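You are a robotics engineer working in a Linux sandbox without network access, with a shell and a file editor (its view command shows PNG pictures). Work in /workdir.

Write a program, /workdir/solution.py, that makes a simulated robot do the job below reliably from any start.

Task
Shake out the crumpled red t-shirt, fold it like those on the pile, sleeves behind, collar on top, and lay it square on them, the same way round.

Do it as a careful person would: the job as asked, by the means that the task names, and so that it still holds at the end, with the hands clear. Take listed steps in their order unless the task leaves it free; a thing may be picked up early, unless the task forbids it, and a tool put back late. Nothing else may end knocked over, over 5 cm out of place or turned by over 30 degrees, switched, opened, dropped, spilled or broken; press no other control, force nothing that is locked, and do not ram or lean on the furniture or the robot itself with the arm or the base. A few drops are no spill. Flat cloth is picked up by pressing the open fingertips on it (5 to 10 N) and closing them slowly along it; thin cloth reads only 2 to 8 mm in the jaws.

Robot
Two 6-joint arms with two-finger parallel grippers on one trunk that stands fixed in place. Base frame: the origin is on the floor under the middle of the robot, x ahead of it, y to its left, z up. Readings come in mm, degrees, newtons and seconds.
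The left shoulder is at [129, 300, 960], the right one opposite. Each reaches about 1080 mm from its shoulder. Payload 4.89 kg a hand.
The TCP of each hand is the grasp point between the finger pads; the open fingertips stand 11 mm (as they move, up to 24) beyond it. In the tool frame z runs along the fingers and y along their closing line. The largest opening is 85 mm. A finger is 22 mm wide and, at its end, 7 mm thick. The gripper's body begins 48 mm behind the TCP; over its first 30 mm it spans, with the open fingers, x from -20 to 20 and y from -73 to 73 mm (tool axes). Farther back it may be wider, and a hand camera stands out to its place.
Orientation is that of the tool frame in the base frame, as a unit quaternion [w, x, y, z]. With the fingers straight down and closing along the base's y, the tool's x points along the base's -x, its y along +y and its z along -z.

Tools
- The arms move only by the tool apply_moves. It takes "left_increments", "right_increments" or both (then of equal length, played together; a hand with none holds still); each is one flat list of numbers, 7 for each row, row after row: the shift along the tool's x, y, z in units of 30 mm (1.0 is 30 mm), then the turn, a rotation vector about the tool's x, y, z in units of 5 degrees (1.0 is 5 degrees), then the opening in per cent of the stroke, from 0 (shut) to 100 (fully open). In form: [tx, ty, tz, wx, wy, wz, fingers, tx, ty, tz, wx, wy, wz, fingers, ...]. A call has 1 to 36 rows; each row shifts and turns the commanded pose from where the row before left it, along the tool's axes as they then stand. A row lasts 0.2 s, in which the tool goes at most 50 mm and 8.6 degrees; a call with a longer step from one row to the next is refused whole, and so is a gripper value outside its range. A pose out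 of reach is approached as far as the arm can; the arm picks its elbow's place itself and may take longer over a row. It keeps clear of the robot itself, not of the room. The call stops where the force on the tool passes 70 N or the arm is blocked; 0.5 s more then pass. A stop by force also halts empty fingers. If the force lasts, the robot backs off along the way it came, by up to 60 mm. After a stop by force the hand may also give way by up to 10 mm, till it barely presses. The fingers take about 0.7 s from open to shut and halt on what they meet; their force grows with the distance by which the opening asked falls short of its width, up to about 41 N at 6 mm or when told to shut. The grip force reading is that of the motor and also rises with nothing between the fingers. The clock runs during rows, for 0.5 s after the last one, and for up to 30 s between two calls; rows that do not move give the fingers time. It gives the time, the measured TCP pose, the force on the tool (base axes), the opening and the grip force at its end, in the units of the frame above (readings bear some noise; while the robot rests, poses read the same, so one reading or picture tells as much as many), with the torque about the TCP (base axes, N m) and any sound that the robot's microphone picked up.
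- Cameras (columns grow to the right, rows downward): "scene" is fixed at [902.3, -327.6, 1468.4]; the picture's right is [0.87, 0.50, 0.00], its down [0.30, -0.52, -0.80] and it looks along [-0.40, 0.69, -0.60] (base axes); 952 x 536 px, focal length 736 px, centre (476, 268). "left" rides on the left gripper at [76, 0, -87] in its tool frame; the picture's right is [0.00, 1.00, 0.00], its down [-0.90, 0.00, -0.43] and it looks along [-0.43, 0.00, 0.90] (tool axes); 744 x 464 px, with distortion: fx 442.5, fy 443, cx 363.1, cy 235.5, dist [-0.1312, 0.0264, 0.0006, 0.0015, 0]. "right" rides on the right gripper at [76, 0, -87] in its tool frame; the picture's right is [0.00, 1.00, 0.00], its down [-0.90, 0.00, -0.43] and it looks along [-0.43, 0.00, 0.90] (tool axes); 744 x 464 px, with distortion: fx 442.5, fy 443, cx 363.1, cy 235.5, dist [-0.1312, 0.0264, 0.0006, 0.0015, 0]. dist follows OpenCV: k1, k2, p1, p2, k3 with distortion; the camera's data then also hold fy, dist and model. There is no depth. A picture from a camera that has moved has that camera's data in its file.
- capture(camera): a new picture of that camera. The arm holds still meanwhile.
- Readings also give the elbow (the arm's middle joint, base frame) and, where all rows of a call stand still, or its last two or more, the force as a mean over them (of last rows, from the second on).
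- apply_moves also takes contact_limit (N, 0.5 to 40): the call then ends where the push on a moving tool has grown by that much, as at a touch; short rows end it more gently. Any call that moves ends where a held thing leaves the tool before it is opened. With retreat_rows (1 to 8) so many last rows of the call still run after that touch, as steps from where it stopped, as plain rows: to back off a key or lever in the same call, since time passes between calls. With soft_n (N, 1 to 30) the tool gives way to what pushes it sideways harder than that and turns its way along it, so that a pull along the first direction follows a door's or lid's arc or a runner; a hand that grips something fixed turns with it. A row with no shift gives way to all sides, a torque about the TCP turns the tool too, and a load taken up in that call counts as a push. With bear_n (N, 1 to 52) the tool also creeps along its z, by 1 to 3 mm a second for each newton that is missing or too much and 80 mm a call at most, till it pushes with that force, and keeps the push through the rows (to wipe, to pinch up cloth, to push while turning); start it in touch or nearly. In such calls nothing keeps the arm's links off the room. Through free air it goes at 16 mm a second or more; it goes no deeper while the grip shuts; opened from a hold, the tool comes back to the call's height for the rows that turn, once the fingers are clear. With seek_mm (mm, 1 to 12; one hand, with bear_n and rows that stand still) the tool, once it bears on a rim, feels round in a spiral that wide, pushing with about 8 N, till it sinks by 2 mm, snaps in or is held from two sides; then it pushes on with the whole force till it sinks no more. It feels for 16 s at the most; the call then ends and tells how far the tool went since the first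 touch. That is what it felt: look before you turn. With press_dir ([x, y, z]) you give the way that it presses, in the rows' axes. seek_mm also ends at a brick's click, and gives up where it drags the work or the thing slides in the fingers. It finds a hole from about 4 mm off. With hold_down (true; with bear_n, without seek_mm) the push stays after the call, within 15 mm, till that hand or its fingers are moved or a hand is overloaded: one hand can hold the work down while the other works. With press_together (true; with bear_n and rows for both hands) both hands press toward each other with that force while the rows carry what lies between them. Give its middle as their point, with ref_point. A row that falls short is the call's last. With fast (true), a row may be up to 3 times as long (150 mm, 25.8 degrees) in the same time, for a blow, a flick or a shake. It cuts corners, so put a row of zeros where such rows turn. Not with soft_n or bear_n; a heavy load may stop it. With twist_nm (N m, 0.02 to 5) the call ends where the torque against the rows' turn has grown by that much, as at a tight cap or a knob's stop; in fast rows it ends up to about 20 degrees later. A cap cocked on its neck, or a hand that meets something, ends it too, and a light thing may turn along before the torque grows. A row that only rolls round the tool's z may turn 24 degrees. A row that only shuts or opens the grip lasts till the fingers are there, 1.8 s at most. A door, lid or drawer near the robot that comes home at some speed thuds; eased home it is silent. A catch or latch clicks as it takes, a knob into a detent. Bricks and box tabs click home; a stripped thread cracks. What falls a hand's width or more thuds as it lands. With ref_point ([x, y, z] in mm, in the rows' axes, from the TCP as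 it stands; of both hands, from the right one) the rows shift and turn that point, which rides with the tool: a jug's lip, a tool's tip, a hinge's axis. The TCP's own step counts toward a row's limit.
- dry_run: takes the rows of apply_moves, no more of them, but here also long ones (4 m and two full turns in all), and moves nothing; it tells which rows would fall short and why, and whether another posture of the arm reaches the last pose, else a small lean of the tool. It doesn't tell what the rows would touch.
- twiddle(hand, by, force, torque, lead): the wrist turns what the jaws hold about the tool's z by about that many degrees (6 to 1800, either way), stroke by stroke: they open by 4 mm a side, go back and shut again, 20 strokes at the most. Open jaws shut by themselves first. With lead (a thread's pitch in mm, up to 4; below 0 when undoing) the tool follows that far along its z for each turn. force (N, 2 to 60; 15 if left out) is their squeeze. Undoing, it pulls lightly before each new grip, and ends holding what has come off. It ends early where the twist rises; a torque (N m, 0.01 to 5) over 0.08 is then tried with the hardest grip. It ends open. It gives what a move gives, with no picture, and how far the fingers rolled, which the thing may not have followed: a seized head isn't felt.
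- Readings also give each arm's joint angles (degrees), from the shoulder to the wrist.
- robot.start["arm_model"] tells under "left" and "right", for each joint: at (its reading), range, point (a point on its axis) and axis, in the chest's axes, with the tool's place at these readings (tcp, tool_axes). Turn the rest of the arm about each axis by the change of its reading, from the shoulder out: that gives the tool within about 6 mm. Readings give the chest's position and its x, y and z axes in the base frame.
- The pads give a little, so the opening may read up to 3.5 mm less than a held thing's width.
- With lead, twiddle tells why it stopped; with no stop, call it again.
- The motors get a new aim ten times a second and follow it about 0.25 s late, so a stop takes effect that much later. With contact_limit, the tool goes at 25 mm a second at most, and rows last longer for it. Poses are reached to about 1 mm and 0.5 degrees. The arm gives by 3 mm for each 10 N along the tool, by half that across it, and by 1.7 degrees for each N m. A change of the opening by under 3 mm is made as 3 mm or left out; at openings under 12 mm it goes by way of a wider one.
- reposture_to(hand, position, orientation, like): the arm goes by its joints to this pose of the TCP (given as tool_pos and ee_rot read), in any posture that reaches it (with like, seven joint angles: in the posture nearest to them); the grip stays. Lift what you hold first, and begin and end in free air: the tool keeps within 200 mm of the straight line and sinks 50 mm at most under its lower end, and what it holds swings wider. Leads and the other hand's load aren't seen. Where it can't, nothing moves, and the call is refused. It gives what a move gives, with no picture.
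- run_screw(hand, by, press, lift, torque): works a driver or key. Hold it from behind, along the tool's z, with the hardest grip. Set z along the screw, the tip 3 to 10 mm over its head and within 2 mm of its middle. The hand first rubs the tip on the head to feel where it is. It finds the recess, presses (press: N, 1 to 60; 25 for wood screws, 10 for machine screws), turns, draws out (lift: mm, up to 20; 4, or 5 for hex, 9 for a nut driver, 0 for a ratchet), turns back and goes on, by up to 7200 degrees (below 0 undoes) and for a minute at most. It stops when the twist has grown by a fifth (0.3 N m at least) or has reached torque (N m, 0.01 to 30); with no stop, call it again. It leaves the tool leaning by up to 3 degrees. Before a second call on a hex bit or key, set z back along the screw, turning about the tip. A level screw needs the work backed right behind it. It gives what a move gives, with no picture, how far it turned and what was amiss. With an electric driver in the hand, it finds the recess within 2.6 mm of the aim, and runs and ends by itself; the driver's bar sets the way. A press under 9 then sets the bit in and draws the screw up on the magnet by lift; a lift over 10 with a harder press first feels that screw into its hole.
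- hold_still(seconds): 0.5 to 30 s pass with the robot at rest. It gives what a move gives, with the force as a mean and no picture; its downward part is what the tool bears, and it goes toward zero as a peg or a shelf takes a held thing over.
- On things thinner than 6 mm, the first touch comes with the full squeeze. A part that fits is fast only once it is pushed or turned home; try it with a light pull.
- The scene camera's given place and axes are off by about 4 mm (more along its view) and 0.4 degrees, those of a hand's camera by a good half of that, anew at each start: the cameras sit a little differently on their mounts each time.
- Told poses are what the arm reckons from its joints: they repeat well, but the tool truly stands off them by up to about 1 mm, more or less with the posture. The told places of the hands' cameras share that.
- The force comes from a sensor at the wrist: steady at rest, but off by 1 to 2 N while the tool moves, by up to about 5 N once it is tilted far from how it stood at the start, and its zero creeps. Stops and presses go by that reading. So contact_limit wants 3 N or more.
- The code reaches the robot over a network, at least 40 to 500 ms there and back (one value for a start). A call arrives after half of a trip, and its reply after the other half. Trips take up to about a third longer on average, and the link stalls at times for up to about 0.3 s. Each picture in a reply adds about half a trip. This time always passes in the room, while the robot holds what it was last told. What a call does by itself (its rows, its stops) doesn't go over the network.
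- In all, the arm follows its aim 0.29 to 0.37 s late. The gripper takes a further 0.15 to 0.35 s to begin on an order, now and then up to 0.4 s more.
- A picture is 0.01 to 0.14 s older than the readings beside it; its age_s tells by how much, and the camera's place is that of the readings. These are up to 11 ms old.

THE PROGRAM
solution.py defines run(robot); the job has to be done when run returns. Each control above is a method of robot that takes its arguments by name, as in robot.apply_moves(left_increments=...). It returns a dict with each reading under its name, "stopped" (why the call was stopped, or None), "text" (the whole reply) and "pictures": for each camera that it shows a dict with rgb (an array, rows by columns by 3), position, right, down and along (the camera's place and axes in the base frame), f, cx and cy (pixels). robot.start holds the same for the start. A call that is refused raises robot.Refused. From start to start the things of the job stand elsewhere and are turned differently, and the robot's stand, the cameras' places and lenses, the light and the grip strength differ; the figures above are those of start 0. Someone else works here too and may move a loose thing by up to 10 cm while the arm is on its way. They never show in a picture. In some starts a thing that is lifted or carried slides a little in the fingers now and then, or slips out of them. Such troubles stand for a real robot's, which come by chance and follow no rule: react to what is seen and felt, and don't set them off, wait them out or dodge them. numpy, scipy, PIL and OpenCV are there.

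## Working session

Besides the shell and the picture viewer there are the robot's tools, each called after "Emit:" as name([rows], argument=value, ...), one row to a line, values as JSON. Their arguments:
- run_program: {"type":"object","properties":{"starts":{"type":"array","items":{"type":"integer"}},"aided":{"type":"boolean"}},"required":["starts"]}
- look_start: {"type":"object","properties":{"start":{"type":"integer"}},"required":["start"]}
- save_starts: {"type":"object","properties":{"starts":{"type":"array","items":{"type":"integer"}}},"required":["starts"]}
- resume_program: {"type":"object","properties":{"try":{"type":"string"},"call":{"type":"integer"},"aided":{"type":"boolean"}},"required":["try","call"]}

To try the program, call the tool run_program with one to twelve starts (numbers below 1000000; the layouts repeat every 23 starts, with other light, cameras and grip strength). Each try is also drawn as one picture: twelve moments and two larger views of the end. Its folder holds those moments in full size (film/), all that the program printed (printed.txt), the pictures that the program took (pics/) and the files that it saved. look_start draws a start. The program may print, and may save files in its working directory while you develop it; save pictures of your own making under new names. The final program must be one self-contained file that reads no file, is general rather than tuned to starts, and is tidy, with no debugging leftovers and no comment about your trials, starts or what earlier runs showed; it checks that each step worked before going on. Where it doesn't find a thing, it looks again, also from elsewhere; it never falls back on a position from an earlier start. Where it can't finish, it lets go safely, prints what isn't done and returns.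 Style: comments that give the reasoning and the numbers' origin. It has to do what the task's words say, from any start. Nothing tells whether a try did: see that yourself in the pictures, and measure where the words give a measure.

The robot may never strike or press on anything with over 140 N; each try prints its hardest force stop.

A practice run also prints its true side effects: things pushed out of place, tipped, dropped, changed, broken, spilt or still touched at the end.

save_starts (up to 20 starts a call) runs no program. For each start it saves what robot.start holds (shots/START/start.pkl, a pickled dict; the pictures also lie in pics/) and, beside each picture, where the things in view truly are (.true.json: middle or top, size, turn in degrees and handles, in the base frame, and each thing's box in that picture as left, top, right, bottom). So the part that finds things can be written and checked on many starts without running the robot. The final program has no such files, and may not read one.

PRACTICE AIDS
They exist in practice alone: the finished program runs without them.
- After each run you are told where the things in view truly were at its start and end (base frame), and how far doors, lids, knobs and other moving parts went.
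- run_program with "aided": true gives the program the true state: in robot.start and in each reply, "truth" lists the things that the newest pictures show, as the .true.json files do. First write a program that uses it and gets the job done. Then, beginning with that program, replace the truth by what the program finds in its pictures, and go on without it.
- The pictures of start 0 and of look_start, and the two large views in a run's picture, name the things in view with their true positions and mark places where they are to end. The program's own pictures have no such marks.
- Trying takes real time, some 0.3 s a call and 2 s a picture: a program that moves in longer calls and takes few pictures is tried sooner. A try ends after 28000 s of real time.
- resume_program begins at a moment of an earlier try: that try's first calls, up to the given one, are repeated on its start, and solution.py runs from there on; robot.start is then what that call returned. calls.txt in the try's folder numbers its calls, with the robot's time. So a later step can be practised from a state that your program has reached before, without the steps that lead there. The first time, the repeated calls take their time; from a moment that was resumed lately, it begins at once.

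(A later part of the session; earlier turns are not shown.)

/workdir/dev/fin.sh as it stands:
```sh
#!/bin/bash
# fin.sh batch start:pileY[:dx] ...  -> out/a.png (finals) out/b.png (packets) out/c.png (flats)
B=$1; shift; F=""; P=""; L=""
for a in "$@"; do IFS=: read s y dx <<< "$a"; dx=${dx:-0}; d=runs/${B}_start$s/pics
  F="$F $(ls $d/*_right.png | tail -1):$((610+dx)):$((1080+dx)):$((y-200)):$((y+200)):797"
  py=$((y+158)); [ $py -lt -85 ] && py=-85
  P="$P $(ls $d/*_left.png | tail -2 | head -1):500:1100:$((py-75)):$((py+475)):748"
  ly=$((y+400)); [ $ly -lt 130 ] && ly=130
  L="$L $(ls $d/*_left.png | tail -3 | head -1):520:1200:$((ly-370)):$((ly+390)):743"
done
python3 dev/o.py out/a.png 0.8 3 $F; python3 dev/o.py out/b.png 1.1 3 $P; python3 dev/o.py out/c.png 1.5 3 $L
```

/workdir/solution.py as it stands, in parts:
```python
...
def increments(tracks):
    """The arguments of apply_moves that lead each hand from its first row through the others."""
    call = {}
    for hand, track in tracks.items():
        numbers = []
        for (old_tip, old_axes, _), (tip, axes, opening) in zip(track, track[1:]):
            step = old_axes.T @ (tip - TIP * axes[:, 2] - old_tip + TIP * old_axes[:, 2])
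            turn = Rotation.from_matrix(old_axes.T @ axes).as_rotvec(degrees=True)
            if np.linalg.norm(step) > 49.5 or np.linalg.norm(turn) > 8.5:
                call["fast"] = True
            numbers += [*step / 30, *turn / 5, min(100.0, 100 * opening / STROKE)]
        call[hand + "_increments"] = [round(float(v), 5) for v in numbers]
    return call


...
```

```bash
cd /workdir && cmp solution.py final_030.py && echo same; dev/fin.sh 030 121:-283 100:-333 101:-233 102:-233 103:-183 104:-233 && cp out/a.png out/a1.png && cp out/b.png out/b1.png && dev/fin.sh 030 105:-183 106:-333 119:-283 120:-283:50 122:-133; python3 dev/edges.py 030 121 100 101 102 103 104 105 106 119 120 122; ls runs/030_start112/pics/*.png | xargs -n1 basename | head -22 | tr '\n' ' '; echo; sed -n 48,75p runs/030_start112/calls.txt | sed 's/apply_moves/m/' | tr '\n' ';'
```

```text
same
121 pile [ 847. -283.] L0 [138 135 135 137 139 141 141] R0 [-140 -138 -137 -137 -138 -137 -137]
    left out [4 7 7 3 2 3 3]  right out [ 7 13 13 13 10 10  9]  far out [11 10  5 12 10]
100 pile [ 844. -336.] L0 [140 138 137 139 141 143 144] R0 [-141 -139 -137 -137 -139 -137 -137]
    left out [-4 -5 -5 -4 -4 -3 -4]  right out [20 21 18 19 18 17 14]  far out [ 9 12  2 16 13]
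101 pile [ 842. -233.] L0 [138 135 135 136 139 141 141] R0 [-139 -137 -136 -136 -138 -137 -137]
    left out [16 22 10  2 -1  1  6]  right out [-4 -4 -4 -4 -5 -2  0]  far out [20 23  2  4  0]
102 pile [ 837. -232.] L0 [134 131 131 132 135 138 138] R0 [-140 -138 -136 -136 -138 -137 -137]
    left out [ 9  3  2  0 -1 -1 -1]  right out [-5 -5  0  4  6  8  7]  far out [ 5  9 -4  3  1]
103 pile [ 847. -183.] L0 [138 135 135 136 139 141 142] R0 [-140 -138 -137 -136 -138 -137 -137]
    left out [ 2  1  0  1 -3 -5 -4]  right out [-4 -5 -1  2  2  5  6]  far out [17 18 17 26 22]
104 pile [ 848. -229.] L0 [138 135 136 138 141 144 144] R0 [-141 -138 -137 -136 -138 -136 -136]
    left out [ 3  8  3  0 -4 -2  1]  right out [-3  4  8  7  5  6  4]  far out [18 17  0 16 16]
105 pile [ 846. -185.] L0 [137 134 134 136 140 142 143] R0 [-141 -139 -137 -137 -138 -137 -137]
    left out [-5 -4 -4 -3 -5 -4 -2]  right out [-4 -4  2  5  5  8  8]  far out [ 9 12  2 17 11]
106 pile [ 841. -334.] L0 [138 136 135 137 138 141 142] R0 [-141 -139 -137 -137 -138 -137 -137]
    left out [-5 -4 -4 -5 -5 -4 -3]  right out [2 5 8 7 6 5 4]  far out [ 6  4 -3  1 -1]
119 pile [ 840. -281.] L0 [136 133 132 134 136 138 138] R0 [-140 -139 -137 -137 -139 -138 -138]
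    left out [3 5 4 2 3 4 6]  right out [-1  0  4  5  2  2  1]  far out [ 1  2 -8  2  3]
120 pile [ 889. -284.] L0 [138 135 135 137 139 142 142] R0 [-141 -139 -137 -137 -138 -137 -137]
    left out [-1 -1 -3 -4 -4 -4 -3]  right out [ 1  7  9 10  9 10  9]  far out [  7   8 -10   3  -2]
122 pile [ 845. -131.] L0 [137 134 133 135 138 141 141] R0 [-140 -138 -137 -137 -138 -137 -137]
    left out [ 6  7  2 -3 -5 -5 -2]  right out [-3 -2  6  9 10 13 13]  far out [16 20  9  9  4]
000_left.png 000_right.png 000_scene.png 002_left.png 003_right.png 006_left.png 026_right.png 028_right.png 046_left.png 050_left.png 051_right.png 069_left.png 070_right.png 086_left.png 087_right.png 100_left.png 101_right.png 103_left.png 134_left.png 135_right.png 137_left.png 139_left.png 
48 132.1 s m;49 133.9 s m;50 137.3 s m;51 137.5 s capture;52 137.7 s capture;53 142.4 s m;54 144.6 s m;55 147.2 s m;56 153.7 s m;57 155.3 s m;58 159.8 s m;59 162.2 s m;60 167.0 s m;61 171.2 s m;62 173.9 s m;63 176.9 s m;64 177.1 s capture;65 177.4 s capture;66 180.7 s m;67 182.9 s m;68 185.3 s m;69 188.3 s m;70 190.2 s m;71 194.4 s m;72 200.1 s m;73 201.9 s m;74 204.5 s m;75 204.7 s capture;xargs: basename: terminated by signal 13
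```

View /workdir/out/a1.png

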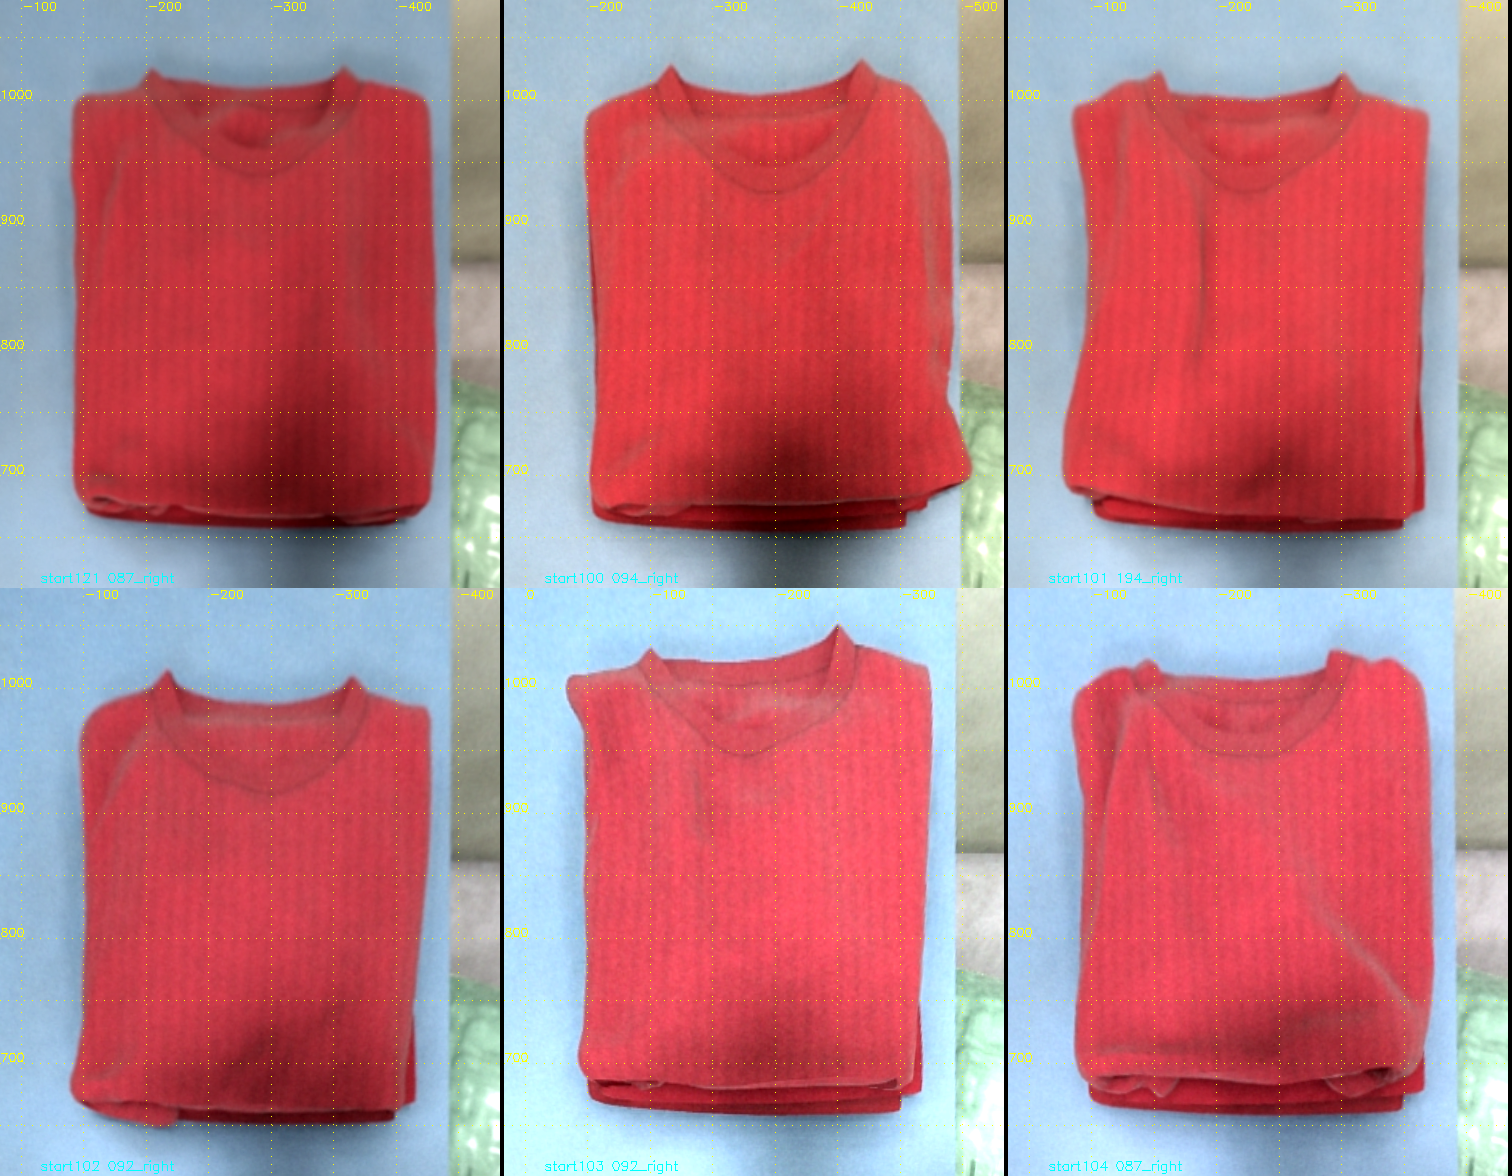

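View /workdir/out/a.png

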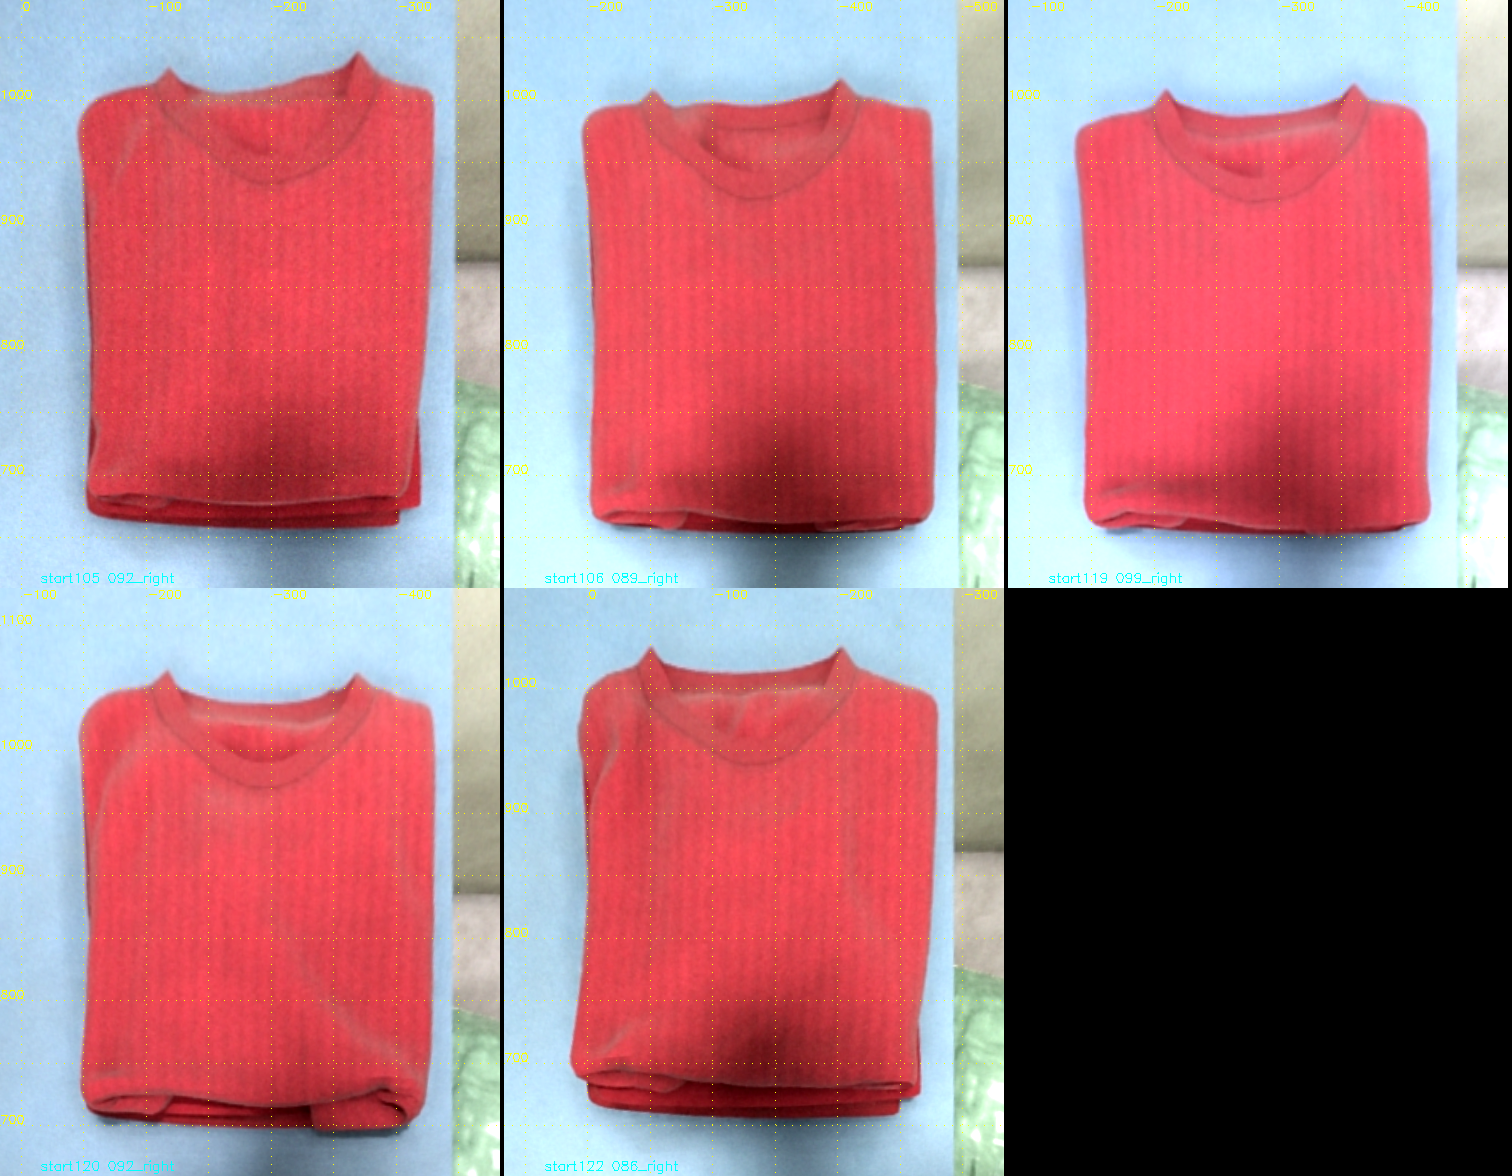

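```bash
cd /workdir; ls; cmp solution.py final_030.py && echo same; wc solution.py; ls runs/030_start112 runs/030_start112/pics | head -80; cat runs/030_start112/printed.txt
```

```text
dev
final_026.py
final_030.py
out
pics
runs
shots
sol
sol_016
sol_017
sol_018
sol_024
sol_026
sol_030
solution.py
start0
same
 1047  7780 57304 solution.py
runs/030_start112:
calls.txt
film
film.png
pics
printed.txt
solution.py

runs/030_start112/pics:
000_left.json
000_left.png
000_right.json
000_right.png
000_scene.json
000_scene.png
002_left.json
002_left.png
003_right.json
003_right.png
006_left.json
006_left.png
026_right.json
026_right.png
028_right.json
028_right.png
046_left.json
046_left.png
050_left.json
050_left.png
051_right.json
051_right.png
069_left.json
069_left.png
070_right.json
070_right.png
086_left.json
086_left.png
087_right.json
087_right.png
100_left.json
100_left.png
101_right.json
101_right.png
103_left.json
103_left.png
134_left.json
134_left.png
135_right.json
135_right.png
137_left.json
137_left.png
139_left.json
139_left.png
140_right.json
140_right.png
143_left.json
143_left.png
152_left.json
152_left.png
153_right.json
153_right.png
155_left.json
155_left.png
173_right.json
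173_right.png
175_right.json
175_right.png
190_right.json
190_right.png
192_right.json
192_right.png
199_left.json
199_left.png
200_right.json
200_right.png
202_left.json
202_left.png
218_right.json
218_right.png
220_right.json
the folded shirt does not cover the pile
the right hand did not get the hanging shirt
the right hand did not get the hanging shirt
the corner is no longer where it was seen
the cloth slipped out of the left hand
the second hem corner does not show
the second hem corner does not show
the second hem corner does not show
the shirt lies with its back up
Not done: the shirt is not folded.
```

```bash
cd /workdir; python3 dev/o.py out/a.png 0.8 2 runs/030_start112/pics/087_right.png:610:1080:-533:-133:797; cat solution.py
```

```text
"""Shakes out a crumpled t-shirt, folds it like those on the pile and lays it on them.

1. The left hand pinches the hem corner that sticks out of the heap and lifts the shirt by it.
2. Stretched between both hands and laid down again, the shirt shows its other hem corner.
3. Held by both corners it is shaken out and spread on the table, front up, collar away.
4. Lifted by the middles of its side seams it hangs in half, and is laid down with the collar on top.
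5. Lifted along one side line, that side and its sleeve drop behind. The other side is drawn flat
   over the pile, sleeve first, and the middle panel is laid back over both sides.

All lengths are in mm and all places in the base frame.
"""
import numpy as np
import cv2
from scipy import ndimage, optimize, spatial
from scipy.spatial.transform import Rotation

HANDS = ("left", "right")
SIDE = {"left": 1.0, "right": -1.0}
EX, EY, EZ = np.eye(3)

# Heights and sizes in mm, measured in the pictures and by touch.
TABLE, PILE_TOP = 740.0, 779.0
PILE_WIDTH, PILE_LENGTH = 272.0, 344.0  # the length runs from the fold to the collar's tips
SHIRT_WIDTH, SHIRT_LENGTH = 466.0, 672.0
SLEEVE_REACH = 357.0  # from the shirt's middle to the end of a sleeve
NECKLINE_SCORE = 1.5  # see find_neckline


class Setback(Exception):
    """A step did not work, and the shirt has to be taken up anew."""


class Missed(Setback):
    """A step did not get hold of the shirt and has left it lying, so it can be tried again."""


def unit(v):
    return np.asarray(v, float) / max(np.linalg.norm(v), 1e-9)


def heading(degrees):
    return np.array([np.cos(np.radians(degrees)), np.sin(np.radians(degrees)), 0.0])


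def at(xy, z):
    return np.array([xy[0], xy[1], z], float)


# ---------------------------------------------------------------------------------------------
# The arms. Their sizes are those of robot.start["arm_model"].
# ---------------------------------------------------------------------------------------------

BASE = {hand: np.array([60.0, 420.0 * SIDE[hand], 960.0]) for hand in HANDS}
UPPER_ARM, FOREARM, WRIST_OFFSET, WRIST_LINK, WRIST_TO_TCP = 425.0, 392.0, 134.0, 100.0, 242.0
TIP = 24.0  # the shut fingertips stand this far beyond the TCP; all paths are theirs
STROKE = 85.0


def frame(azimuth, tilt, roll):
    """Tool axes with the fingers leaning by tilt from straight down towards azimuth."""
    angles = np.stack(np.broadcast_arrays(azimuth, 180.0 - np.asarray(tilt), roll), -1)
    return Rotation.from_euler("ZYZ", angles, degrees=True).as_matrix()


def tip_reach(opening):
    """How far the fingertips stand beyond the TCP: they swing back as the jaws open."""
    return 24.4 - 13.4 * (abs(opening - 12.0) / 73.0) ** 2.2


def _choices():
    grid = np.meshgrid(np.arange(-75, 76, 15), np.arange(10, 101, 10), np.arange(-180, 180, 15))
    upright = frame(0.0, 0.0, np.arange(-180, 180, 7.5))
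    return np.concatenate([upright, frame(*(g.ravel() for g in grid))])


# Orientations to choose from, with azimuths counted from the way the arm points.
CHOICES = _choices()
# Slight turns of the tool, smallest first.
LEANS = Rotation.from_rotvec([angle * heading(azimuth) for angle in range(6) for azimuth in range(0, 360, 30)],
                             degrees=True).as_matrix()
# Radii of the balls that arm_state() strings along an arm, from the shoulder to the fingers.
BALL_RADII = np.array([65.0] * 2 + [55.0] * 5 + [50.0] * 3 + [48.0] * 3 + [24.0] * 4 + [15.0] * 2)


def arm_state(hand, tip, axes):
    """Joint angles (rad), reach to spare and covering balls for each of the tool frames axes."""
    side, base = SIDE[hand], BASE[hand]
    x, y, z = axes[:, :, 0], axes[:, :, 1], axes[:, :, 2]
    tcp = tip - TIP * z
    wrist = tcp - WRIST_TO_TCP * z
    out = wrist - base
    radius = np.hypot(out[:, 0], out[:, 1])
    pan = np.arctan2(out[:, 1], out[:, 0]) + side * np.arcsin(WRIST_OFFSET / np.maximum(radius, WRIST_OFFSET))
    ahead = np.stack([np.cos(pan), np.sin(pan), 0 * pan], -1)
    inward = -side * np.cross(EZ, ahead)
    pitch = np.arctan2((z * ahead).sum(-1), -z[:, 2])
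    link = ahead * np.cos(pitch)[:, None] + EZ * np.sin(pitch)[:, None]
    root = wrist - WRIST_LINK * link
    far, high = ((root - base) * ahead).sum(-1), root[:, 2] - base[2]
    span = np.hypot(far, high)
    bend = np.arccos(np.clip((span ** 2 - UPPER_ARM ** 2 - FOREARM ** 2) / (2 * UPPER_ARM * FOREARM), -1, 1))
    lift = np.arctan2(far, high) - np.arctan2(FOREARM * np.sin(bend), UPPER_ARM + FOREARM * np.cos(bend))
    yaw = np.arcsin(np.clip((z * inward).sum(-1), -1, 1))
    roll = np.arctan2((y * link).sum(-1), -(x * link).sum(-1))
    elbow = base + UPPER_ARM * (ahead * np.sin(lift)[:, None] + EZ * np.cos(lift)[:, None])
    forearm_end = root - 127 * inward
    balls = [(base + elbow) / 2 + 138 * inward, elbow + 138 * inward]
    balls += [elbow + share * (forearm_end - elbow) for share in (0, 0.25, 0.5, 0.75, 1)]
    balls += [root - 165 * inward, root - 60 * inward, root, wrist, tcp - 175 * z, tcp - 115 * z]
    balls += [tcp - 87 * z + 76 * x, tcp - 100 * z - 50 * x, tcp - 60 * z + 40 * y, tcp - 60 * z - 40 * y]
    balls += [tcp - 25 * z, tcp + 5 * z]
    joints = np.stack([pan, lift, bend, pitch, yaw, roll], -1)
    return joints, UPPER_ARM + FOREARM - span, np.stack(balls, 1)


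def within_reach(hand, tip, axes):
    """These tool axes, leaning by as little as leaves the arm 6 mm of reach to spare."""
    leaning = axes @ LEANS
    return leaning[np.minimum(arm_state(hand, tip, leaning)[1], 6.0).argmax()]


def wish(x=(0, 0, 0), y=(0, 0, 0), z=(0, 0, 0)):
    """Where the tool's axes should point; a vector's length says how much that matters."""
    return np.array([x, y, z], float).T


class Way:
    """A waypoint of the fingertips, reached at step mm a row (0.2 s).

    With level, both fingertips have to stand equally high there, as for a pinch."""

    def __init__(self, point, wishes=wish(z=-0.3 * EZ), step=135.0, level=False):
        self.point, self.wishes, self.step, self.level = np.array(point, float), wishes, step, level


def increments(tracks):
    """The arguments of apply_moves that lead each hand from its first row through the others."""
    call = {}
    for hand, track in tracks.items():
        numbers = []
        for (old_tip, old_axes, _), (tip, axes, opening) in zip(track, track[1:]):
            step = old_axes.T @ (tip - TIP * axes[:, 2] - old_tip + TIP * old_axes[:, 2])
            turn = Rotation.from_matrix(old_axes.T @ axes).as_rotvec(degrees=True)
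            if np.linalg.norm(step) > 49.5 or np.linalg.norm(turn) > 8.5:
                call["fast"] = True
            numbers += [*step / 30, *turn / 5, min(100.0, 100 * opening / STROKE)]
        call[hand + "_increments"] = [round(float(v), 5) for v in numbers]
    return call


class Arms:
    """Moves the fingertips along given lines and picks tool orientations that make this possible.

    The shirt is as large as the space that both arms share, so most poses are reached only with
    the tool leaning the right way, and the forearms pass close to the wall and to each other."""

    def __init__(self, robot):
        self.robot = robot
        self.reading = robot.start
        self.aim = {hand: self.measured(hand) for hand in HANDS}
        self.opening = {hand: STROKE if self.width(hand) > 20 else 0.0 for hand in HANDS}
        self.holding = set()
        self.clearance = lambda balls: np.full(len(balls), np.inf)

    def measured(self, hand):
        w, x, y, z = self.reading[hand + "_ee_rot"]
        axes = Rotation.from_quat([x, y, z, w]).as_matrix()
        return np.array(self.reading[hand + "_tool_pos"]) + TIP * axes[:, 2], axes

    def width(self, hand):
        return self.reading[hand + "_width"]

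    def tip(self, hand):
        return self.aim[hand][0].copy()

    def axes(self, hand):
        return self.aim[hand][1]

    def balls(self, hand):
        return arm_state(hand, self.tip(hand), self.axes(hand)[None])[2][0]

    def rate(self, hand, way, other_balls):
        """The orientations worth trying at a waypoint, with their joints, balls and costs."""
        out = way.point - BASE[hand]
        axes = Rotation.from_euler("z", np.arctan2(out[1], out[0])).as_matrix() @ CHOICES
        if way.level:
            axes = axes[(abs(axes[:, 2, 1]) < 0.01) & (axes[:, 2, 2] < -0.6)]
        joints, spare, balls = arm_state(hand, way.point, axes)
        # Faults in mm or degrees: out of reach, wrist near its singularity (90) or roll limit (175),
        # elbow folded up, wrist over the arm's own base, too near the room.
        degrees = np.degrees(joints)
        fault = np.max([1 - spare, abs(degrees[:, 4]) - 62, abs(degrees[:, 5]) - 168, degrees[:, 2] - 145,
                        230 - np.hypot(*(balls[:, 10] - BASE[hand])[:, :2].T), -self.clearance(balls)], 0)
        keep = np.flatnonzero(fault <= max(0.0, np.sort(fault)[min(40, len(fault) - 1)]))
        axes, joints, spare, balls, fault = axes[keep], joints[keep], spare[keep], balls[keep], fault[keep]
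        gaps = spatial.distance.cdist(balls.reshape(-1, 3), other_balls) - BALL_RADII
        gap = (gaps.min(1).reshape(len(balls), -1) - BALL_RADII).min(1)
        fault = np.maximum(np.maximum(fault, 25 - gap), 0)
        cost = (np.linalg.norm(way.wishes, axis=0).sum() - (axes * way.wishes).sum((1, 2))
                + 0.5 * np.clip(1 - spare / 25, 0, 1) ** 2 + 0.5 * np.clip(1 - gap / 70, 0, 1) ** 2
                + 2 * (fault > 0) + 0.5 * fault)
        return axes, joints, balls, cost, fault

    def plan(self, hand, ways, other_balls):
        """The cheapest run of orientations along the waypoints, by dynamic programming."""
        weights = np.array([0.3, 0.3, 0.3, 1.0, 1.0, 0.8])
        before = arm_state(hand, self.tip(hand), self.axes(hand)[None])[0] * weights
        total, stages = np.zeros(1), []
        for way, obstacle in zip(ways, other_balls):
            axes, joints, balls, cost, fault = self.rate(hand, way, obstacle)
            alive = np.argsort(total)[:400]
            paths = spatial.distance.cdist(joints * weights, before[alive], "sqeuclidean") + total[alive]
            stages.append((axes, balls, fault, alive[paths.argmin(1)]))
            total, before = paths.min(1) + cost, joints * weights
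        index, run = total.argmin(), []
        for axes, balls, fault, parent in reversed(stages):
            run.append((axes[index], balls[index], fault[index]))
            index = parent[index]
        return run[::-1]

    def reaches(self, hand, way):
        return self.rate(hand, way, np.full((len(BALL_RADII), 3), 1e4))[4].min() == 0

    def move(self, left=(), right=(), **options):
        """Both hands pass their n-th waypoints together; a hand with fewer stays at its last."""
        given = {hand: list(ways) for hand, ways in zip(HANDS, (left, right)) if len(ways)}
        count = max(len(ways) for ways in given.values())
        fine = {hand: [] for hand in given}
        last = {hand: Way(self.tip(hand), ways[0].wishes) for hand, ways in given.items()}
        for n in range(count):
            goal = {hand: ways[min(n, len(ways) - 1)] for hand, ways in given.items()}
            # Pieces of 120 mm are short enough for the clearance at their ends to hold between them.
            pieces = 1 + int(max(np.linalg.norm(goal[h].point - last[h].point) for h in given) // 120)
            for hand in given:
                a, b = last[hand], goal[hand]
                fine[hand] += [Way(a.point + s * (b.point - a.point), a.wishes + s * (b.wishes - a.wishes),
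                                   b.step, b.level and s == 1) for s in np.arange(1, pieces + 1) / pieces]
            last = goal
        length = len(next(iter(fine.values())))
        # An arm that is yet to be planned counts only with its fingertips.
        balls = {hand: [np.tile(way.point, (len(BALL_RADII), 1)) + 1e4 * (BALL_RADII > 20)[:, None]
                        for way in fine[hand]] if hand in given else [self.balls(hand)] * length
                 for hand in HANDS}
        runs = {}
        for hand in list(given) * len(given):
            if hand not in runs or max(fault for run in runs.values() for _, _, fault in run) > 0:
                other = HANDS[hand == "left"]
                runs[hand] = self.plan(hand, fine[hand], balls[other])
                balls[hand] = [placed for _, placed, _ in runs[hand]]
        rows = {hand: [] for hand in given}
        here = {hand: self.aim[hand] for hand in given}
        for n in range(length):
            there = {hand: (fine[hand][n].point, runs[hand][n][0]) for hand in given}
            turn = {hand: Rotation.from_matrix(here[hand][1].T @ there[hand][1]).as_rotvec() for hand in given}
            # A fast row may turn by 25.8 degrees; 20 leaves room for a lean.
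            steps = max(max(np.linalg.norm(there[h][0] - here[h][0]) / fine[h][n].step,
                            np.degrees(np.linalg.norm(turn[h])) / 20) for h in given)
            steps = max(1, int(np.ceil(steps - 1e-6)))
            for hand in given:
                (a, start), b = here[hand], there[hand][0]
                for s in np.arange(1, steps + 1) / steps:
                    tip, axes = a + s * (b - a), start @ Rotation.from_rotvec(s * turn[hand]).as_matrix()
                    # While the tool turns, the wrist swings out farther than it stands at either end.
                    axes = axes if fine[hand][n].level else within_reach(hand, tip, axes)
                    rows[hand].append((tip, axes, self.opening[hand]))
            here = there
        return self.play(rows, **options)

    def shift(self, shifts, openings=None, **options):
        """One row for each of a hand's shifts from where it stands now, without turning it."""
        rows = {}
        for hand, offsets in shifts.items():
            jaws = np.broadcast_to(self.opening[hand] if openings is None else openings, len(offsets))
            rows[hand] = [(self.tip(hand) + offset, self.axes(hand), jaw) for offset, jaw in zip(offsets, jaws)]
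        return self.play(rows, **options)

    def play(self, rows, **options):
        """Runs rows of (fingertip point, tool axes, opening in mm). True if a touch ended them."""
        retries = 2
        while any(rows.values()):
            part = {hand: [(*self.aim[hand], self.opening[hand])] + track[:36] for hand, track in rows.items()}
            try:
                self.reading = self.robot.apply_moves(**increments(part), **options)
                # A row that falls short ends the call early. The rest goes on from there.
                reached = played = max(self.row_reached(part, 12), 1)
            except self.robot.Refused:
                if not retries:
                    raise
                # The controller may break a call off part way. The row that the hands have reached is
                # played again, in case the fingers were still on their way, and then the rest.
                retries -= 1
< truncated lines 292-801 >
...about 400 mm.
        if not arms.shift({hand: np.outer(np.arange(1, 21) / 20, SIDE[hand] * 55 * EY) for hand in HANDS},
                          contact_limit=4):
            raise Setback("the hands do not hold the ends of the hem")
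        span = self.span() - 12
        self.carry([((760, y, 1470), 40, 90, ACROSS)], span)
        self.shake(HANDS, -90 * EX)
        # The arms cannot reach over to where the collar has to lie. So the hands draw back and swing
        # the shirt forward, and drop as the collar flies out.
        high = TABLE + SHIRT_LENGTH + 25
        far = next((x for x in range(1000, 900, -5) if arms.reaches("right", Way((x + 8, y - span / 2, high)))), 900)
        self.carry([((far, y, high), 50, 90, ACROSS)], span)
        swing = [(-220 * k / 7, 0, 0) for k in range(1, 8)] + [(-220, 0, 0), (-110, 0, 0), (0, 0, 0)]
        drop = [(0, 0, -20), (0, 0, -80), (-20, 0, -150), (-70, 0, -220)]
        arms.shift({hand: np.array(swing + drop, float) for hand in HANDS})
        # Dragging the hem out over the table's edge pulls the rest flat.
        self.carry([((self.front, y, 900), 60, 90, ACROSS), ((self.front - 133, y, 775), 45, 90, ACROSS)], span)
        # One hand holds on until the other has seen that the shirt cannot slide off the table.
        self.let_go(["left"])
        self.see_spread_shirt()
        self.let_go(["right"])
        return self.fold_in_half

    def see_spread_shirt(self, **other):
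        """The left hand's picture of the spread shirt, its map and the x of its far end."""
        picture = self.look(left=(650, self.lane + 70, 1280), **other)[0]
        cloth = self.beside_pile([picture])
        end = 0 if cloth is None else crossing(cloth, np.array([self.front, self.lane]), EX[:2])[1, 0]
        if end < self.front + HALF_LENGTH:
            raise Setback("too little of the shirt lies on the table")
        return picture, cloth, end

    def fold_in_half(self):
        y = self.lane
        picture, cloth, end = self.see_spread_shirt(right=(620, y - 290, 1220))
        # The side seams show between the table's edge and the sleeves, which end 320 mm from the collar.
        edges = crossings(cloth, np.array([0, y]), EY[:2], -np.linspace(self.front + 12, end - 320, 20))
        seams = [fit_line(points, EX[:2]) for points in edges]
        (right, right_up, right_stray), (left, left_up, left_stray) = seams
        if not SHIRT_WIDTH - 60 < left[1] - right[1] < SHIRT_WIDTH + 25 or max(left_stray, right_stray) > 12:
            raise Setback("the shirt does not lie flat")
        up = unit(left_up + right_up)
        near = crossing(cloth, (left + right) / 2, up)[1]
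        score, neck = find_neckline(picture, TABLE + 3, near, up)
        if score < NECKLINE_SCORE:
            picture, = self.look(left=(800, near[1], 1020))
            score, neck = find_neckline(picture, TABLE + 3, near, up)
        if score < NECKLINE_SCORE:
            return lambda: self.turn_over(left, right)
        # The shirt lies a little sheared. The fold has to run like its shoulders more than square to its seams.
        offsets = np.arange(95, 166, 10)
        shoulders = crossings(cloth, neck, up, offsets)[1] - crossings(cloth, neck, up, -offsets)[1]
        tilt = np.median([azimuth_of(line) for line in shoulders]) - 90 - azimuth_of(up)
        up = heading(azimuth_of(up) + 0.75 * np.clip(tilt, -10, 10))[:2]
        line, spots = left_of(up), {}
        for hand, (point, along, _) in zip(("right", "left"), seams):
            on_seam = point - along * ((point - neck) @ up + HALF_LENGTH) / (along @ up)
            spots[hand] = on_seam - SIDE[hand] * SEAM_INSET * line, wish(x=-1.5 * at(line, 0), z=-EZ)
        if min(place[0] for place, _ in spots.values()) < self.front + 28:
            raise Setback("the shirt's middle lies too near the table's edge")
        opening = 48
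        self.pinch(spots, opening, 2.3, 3.3)
        hang = HALF_LENGTH + 10 - opening / 2  # to the collar's tips, less the crease in the fingers
        high = TABLE + hang + 110
        middle = (spots["left"][0] + spots["right"][0]) / 2
        self.carry([(at(middle, 870), 50, 90, DOWN)], self.span(), -1)
        # Stretched by 5 %, the fold hangs straight and its corners are not pulled out of shape.
        span = 1.05 * (SHIRT_WIDTH - 2 * SEAM_INSET)
        self.carry([((760, y, high), 70, 90, DOWN)], span, -1)
        self.shake(HANDS, -70 * EX)
        # A quarter turn brings the collar half to the pile's side. Laid away from the pile it ends on top,
        # with its far side line where both arms reach it. The left arm reaches no farther right than -85.
        x, y = 765, max(self.pile[0][1] + PILE_WIDTH / 2 + 22, -85)
        end = y + hang + 25
        self.carry([((x, y + 60, high), 60, 30, DOWN), ((x, y, high), 50, 0, DOWN)], span, -1)
        self.carry([((x, y, TABLE + hang + 15), 30, 0, DOWN), ((x, end - 150, TABLE + 165), 45, 0, DOWN)], span, -1)
        self.carry([((x, end - 45, TABLE + 55), 45, 0, TRAILING), ((x, end, TABLE + 18), 25, 0, TRAILING)], span, -1)
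        self.let_go(HANDS, 30)
        self.packet = np.array([x, end - hang + 20])
        return self.fold_onto_pile

    def measure_packet(self):
        """The ends of the halved shirt's middle line: on the collar's far edge and on the fold."""
        x, y = self.packet
        for place in ((650, y + 200, 1260), (670, y + 120, 1180)):
            pictures = self.look(left=place, right=(630, min(self.pile[0][1] + 30, y - 230), 1270))
            self.pile = find_pile(pictures[1]) or self.pile
            cloth = self.beside_pile(pictures[:1], TABLE + 8)
            if cloth is None:
                continue
            fold = crossings(cloth, self.packet, -EY[:2], np.arange(self.front + 15 - x, 171, 10))[0]
            point, line, stray = fit_line(fold, EX[:2])
            up = -left_of(line)
            near = np.median(crossings(cloth, self.packet, up, np.arange(-50, 51, 10))[1], 0)
            score, neck = find_neckline(pictures[0], TABLE + 8, near, up)
            if score > NECKLINE_SCORE and stray < 12 and abs((neck - point) @ up - HALF_LENGTH + 7) < 30:
                # The near side hangs over the table's edge, so the middle is reckoned from the far seam.
                seam = np.median(crossings(cloth, point, line, -np.arange(25, 70, 5))[1], 0)
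                middle = point + ((seam - point) @ line - 1.03 * SHIRT_WIDTH / 2) * line
                # The collar lies a little aside from that. For square corners the line has to run
                # nearly square to the fold, and for a centred collar nearly through the neck.
                aside = (middle - neck) @ line * line
                return neck + 0.25 * aside, middle - 0.5 * aside
        raise Setback("the shirt does not lie in half with its collar on top")

    def fold_onto_pile(self):
        neck, fold = self.measure_packet()
        up = unit(neck - fold)
        # What lies beyond the right hand's grip flares out, so that grip is as near the shoulder as lets
        # it take in 30 mm of the hem, which is hidden below. Both halves together measure 644 mm.
        back = max(58, 2 * np.linalg.norm(neck - fold) - 644 + 30)
        aside = SIDE_LINE * left_of(up)
        places = {"right": neck + aside - back * up, "left": fold + aside + 35 * up}
        opening = 58
        # All four layers, doubled, read 6 to 8 mm.
        self.pinch({hand: (place, wish(x=-1.5 * at(up, 0), z=-EZ)) for hand, place in places.items()},
                   opening, 4.5, 5.0)
        span, crease = 1.02 * self.span(), opening / 2
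        middle, collar = self.pile
        before, after = azimuth_of(places["left"] - places["right"]) % 360, azimuth_of(collar) + 180

        def over_pile(inset, height):
            """The place of the grips' middle, so far in from the pile's left edge."""
            place = middle - (back - 35) / 2 * collar + (PILE_WIDTH / 2 + 2 - inset) * left_of(collar)
            return at(place, PILE_TOP + 2 + height)

        def carry(*path):
            self.carry(path, span, facing=3, slope=0.15)  # the corners beyond the grips must not droop

        # What hangs is the middle panel and, below it, the other side with its sleeve.
        hang, seam = SIDE_LINE + SLEEVE_REACH - crease, SIDE_LINE + SHIRT_WIDTH / 2 - crease
        between = (places["left"] + places["right"]) / 2
        carry((at(between, 880), 40, before, DOWN))
        carry((at(between, PILE_TOP + hang + 50), 60, before, DOWN), (over_pile(-30, hang + 70), 60, after - 8, DOWN))
        self.shake(HANDS, 50 * EY)
        # The halves spring apart as they hang, which curls their lower corner to the right. Set straight
        # down, it would leave a pleat. So the left hand lags, and the side is dragged till it trails flat.
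        # Its seam then lies 55 mm behind the hands, and 90 mm short of the pile's right edge.
        carry((over_pile(-30, hang + 45), 15, after - 8, DOWN), (over_pile(60, seam), 45, after - 12, DOWN),
              (over_pile(178, seam - 55), 35, after - 8, DOWN), (over_pile(235, seam - 12), 25, after - 4, DOWN))
        # Laid back over that side, the panel draws the second fold in to the pile's right edge.
        carry((over_pile(210, seam - 70), 30, after - 2, DOWN), (over_pile(crease + 38, 62), 45, after, TRAILING),
              (over_pile(crease - 4, 26), 25, after, TRAILING))
        self.let_go(HANDS, 30)
        return self.inspect

    def inspect(self):
        """Measures the folded shirt against the pile. Only a plainly bad fold is worth undoing."""
        middle, up = self.pile
        height = PILE_TOP + 18
        for x, z in ((650, 1230), (720, 1120)):
            pictures = self.look(left=(690, middle[1] + 400, 1200), right=(x, middle[1], z))
            score, neck = find_neckline(pictures[1], height, middle + PILE_LENGTH / 2 * up, up)
            if x == 650:
                red = map_of(pictures[1:], height)[0] & (MAP[..., 0] > self.front - 20)
                stack = local(MAP[largest(morph(red, cv2.MORPH_OPEN, 14))], middle, up)
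                narrow = pile_shows(pictures[1], middle, up)
            if score > NECKLINE_SCORE:
                break
        overhang = (abs(stack) - [PILE_LENGTH / 2 + 7, PILE_WIDTH / 2 + 7]).max(initial=0)
        # Over the layers below it the neckband is uneven, and its arc places the collar only to 15 mm.
        off = max(overhang, abs(local(neck, middle, up) - [PILE_LENGTH / 2, 0]).max() - 15)
        if score < NECKLINE_SCORE:
            self.undone = "the collar does not show on top of the pile"
        elif narrow:
            self.undone = "the folded shirt does not cover the pile"
        else:
            self.undone = None if off <= 25 else f"the folded shirt lies {off:.0f} mm off the pile"
        # Taking the shirt off and folding it anew needs some 260 s.
        if (score < NECKLINE_SCORE or narrow or off > 32) and self.arms.reading["t"] < TIME_LIMIT - 260:
            print(self.undone)
            return self.fetch
        return None

    # ----- Ways back

    def turn_over(self, left, right):
        """The back is up. Taken up by the other hem corner first, the shirt will come down front up."""
        print("the shirt lies with its back up")
        spots = {hand: (np.array([self.front + 60, seam[1] - SIDE[hand] * SEAM_INSET]), wish(x=-1.5 * EY, z=-EZ))
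                 for hand, seam in zip(HANDS, (left, right))}
        self.pinch(spots, 48, 2.3, 3.3)
        # This draws the hem, which hangs 220 mm over the edge, up on to the table.
        y = (left[1] + right[1]) / 2
        self.carry([((self.front + 90, y, 800), 30, 90, DOWN), ((self.front + 400, y, 810), 40, 90, DOWN)],
                   self.span(), -1)
        self.let_go(HANDS)
        return lambda: self.take_first_corner(lambda tip: np.linalg.norm(tip - [self.front + 130, right[1]]) / 20)

    def fetch(self, place=None):
        """Picks the shirt up anyhow, from this place or else from the pile."""
        self.undone = "the shirt is not folded"
        place, floor = (self.pile[0], PILE_TOP + 30) if place is None else (place, TABLE + 30)
        hand = "left" if place[1] > self.lane else "right"
        self.pinch({hand: (place, DOWN)}, 60, 2.0, 3.3, floor)
        return self.put_down

    def put_down(self):
        """Lays what still hangs from a hand on the free part of the table, and clears the hands.

        The lowest tip of a hanging shirt is a corner of the hem or of a sleeve, and hung by a sleeve
        it has a hem corner lowest. So that tip is taken next: the second time it is on the hem."""
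        arms = self.arms
        keeper = next((hand for hand in HANDS if hand in arms.holding), None)
        free = [hand for hand in HANDS if hand != keeper]
        self.let_go([hand for hand in free if arms.opening[hand] < STROKE])
        arms.move(**{hand: [Way((570, 130 + SIDE[hand] * 430, 1200))] for hand in free})
        if not keeper:
            return self.take_first_corner
        # The shirt hangs 820 mm at most. Its tip trails out uncovered while the hand goes sideways
        # faster than it sinks; where the arm can go no farther, the rest is let down in a heap.
        start = np.array([self.front + 130, max(self.pile[0][1] + 230, -30), TABLE + 830])
        ends = (start + run * (heading(70) - EZ / 1.2) for run in range(600, 0, -50))
        end = next((end for end in ends if all(arms.reaches(keeper, Way(at(end, z))) for z in (end[2], 830))), start)
        tip = arms.tip(keeper)
        arms.move(**{keeper: [Way(at(tip, max(tip[2], 1000)), step=70), Way(start, step=90)]})
        arms.move(**{keeper: [Way(end, step=40), Way(at(end, 830), step=50)]})
        self.let_go([keeper])
        return lambda: self.take_first_corner(lambda corner: -np.linalg.norm(corner - end[:2]) / 8)

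    def way_back(self, step, setback, misses):
        if isinstance(setback, Missed) and misses < 3:
            return step
        on_hem = step in (self.lay_out, self.take_second_corner, self.shake_out)
        return self.lay_out if on_hem and "left" in self.arms.holding and self.lays < 2 else self.put_down

    def work(self):
        step, misses, setbacks = self.take_first_corner, 0, 0
        while step and setbacks < 12 and (self.arms.reading["t"] < TIME_LIMIT or step == self.inspect):
            try:
                step, misses = step(), 0
            except (Setback, self.arms.robot.Refused) as setback:
                print(setback)
                misses, setbacks = misses + 1, setbacks + 1
                step = self.way_back(step, setback, misses)
        if step:
            self.put_down()


def run(robot):
    job = Job(robot)
    try:
        job.work()
    except Exception as trouble:  # whatever it is, the hands must not stay shut on the shirt
        print(trouble)
        job.let_go(HANDS)
    print(f"Not done: {job.undone}." if job.undone else "The shirt lies folded on the pile.")
```

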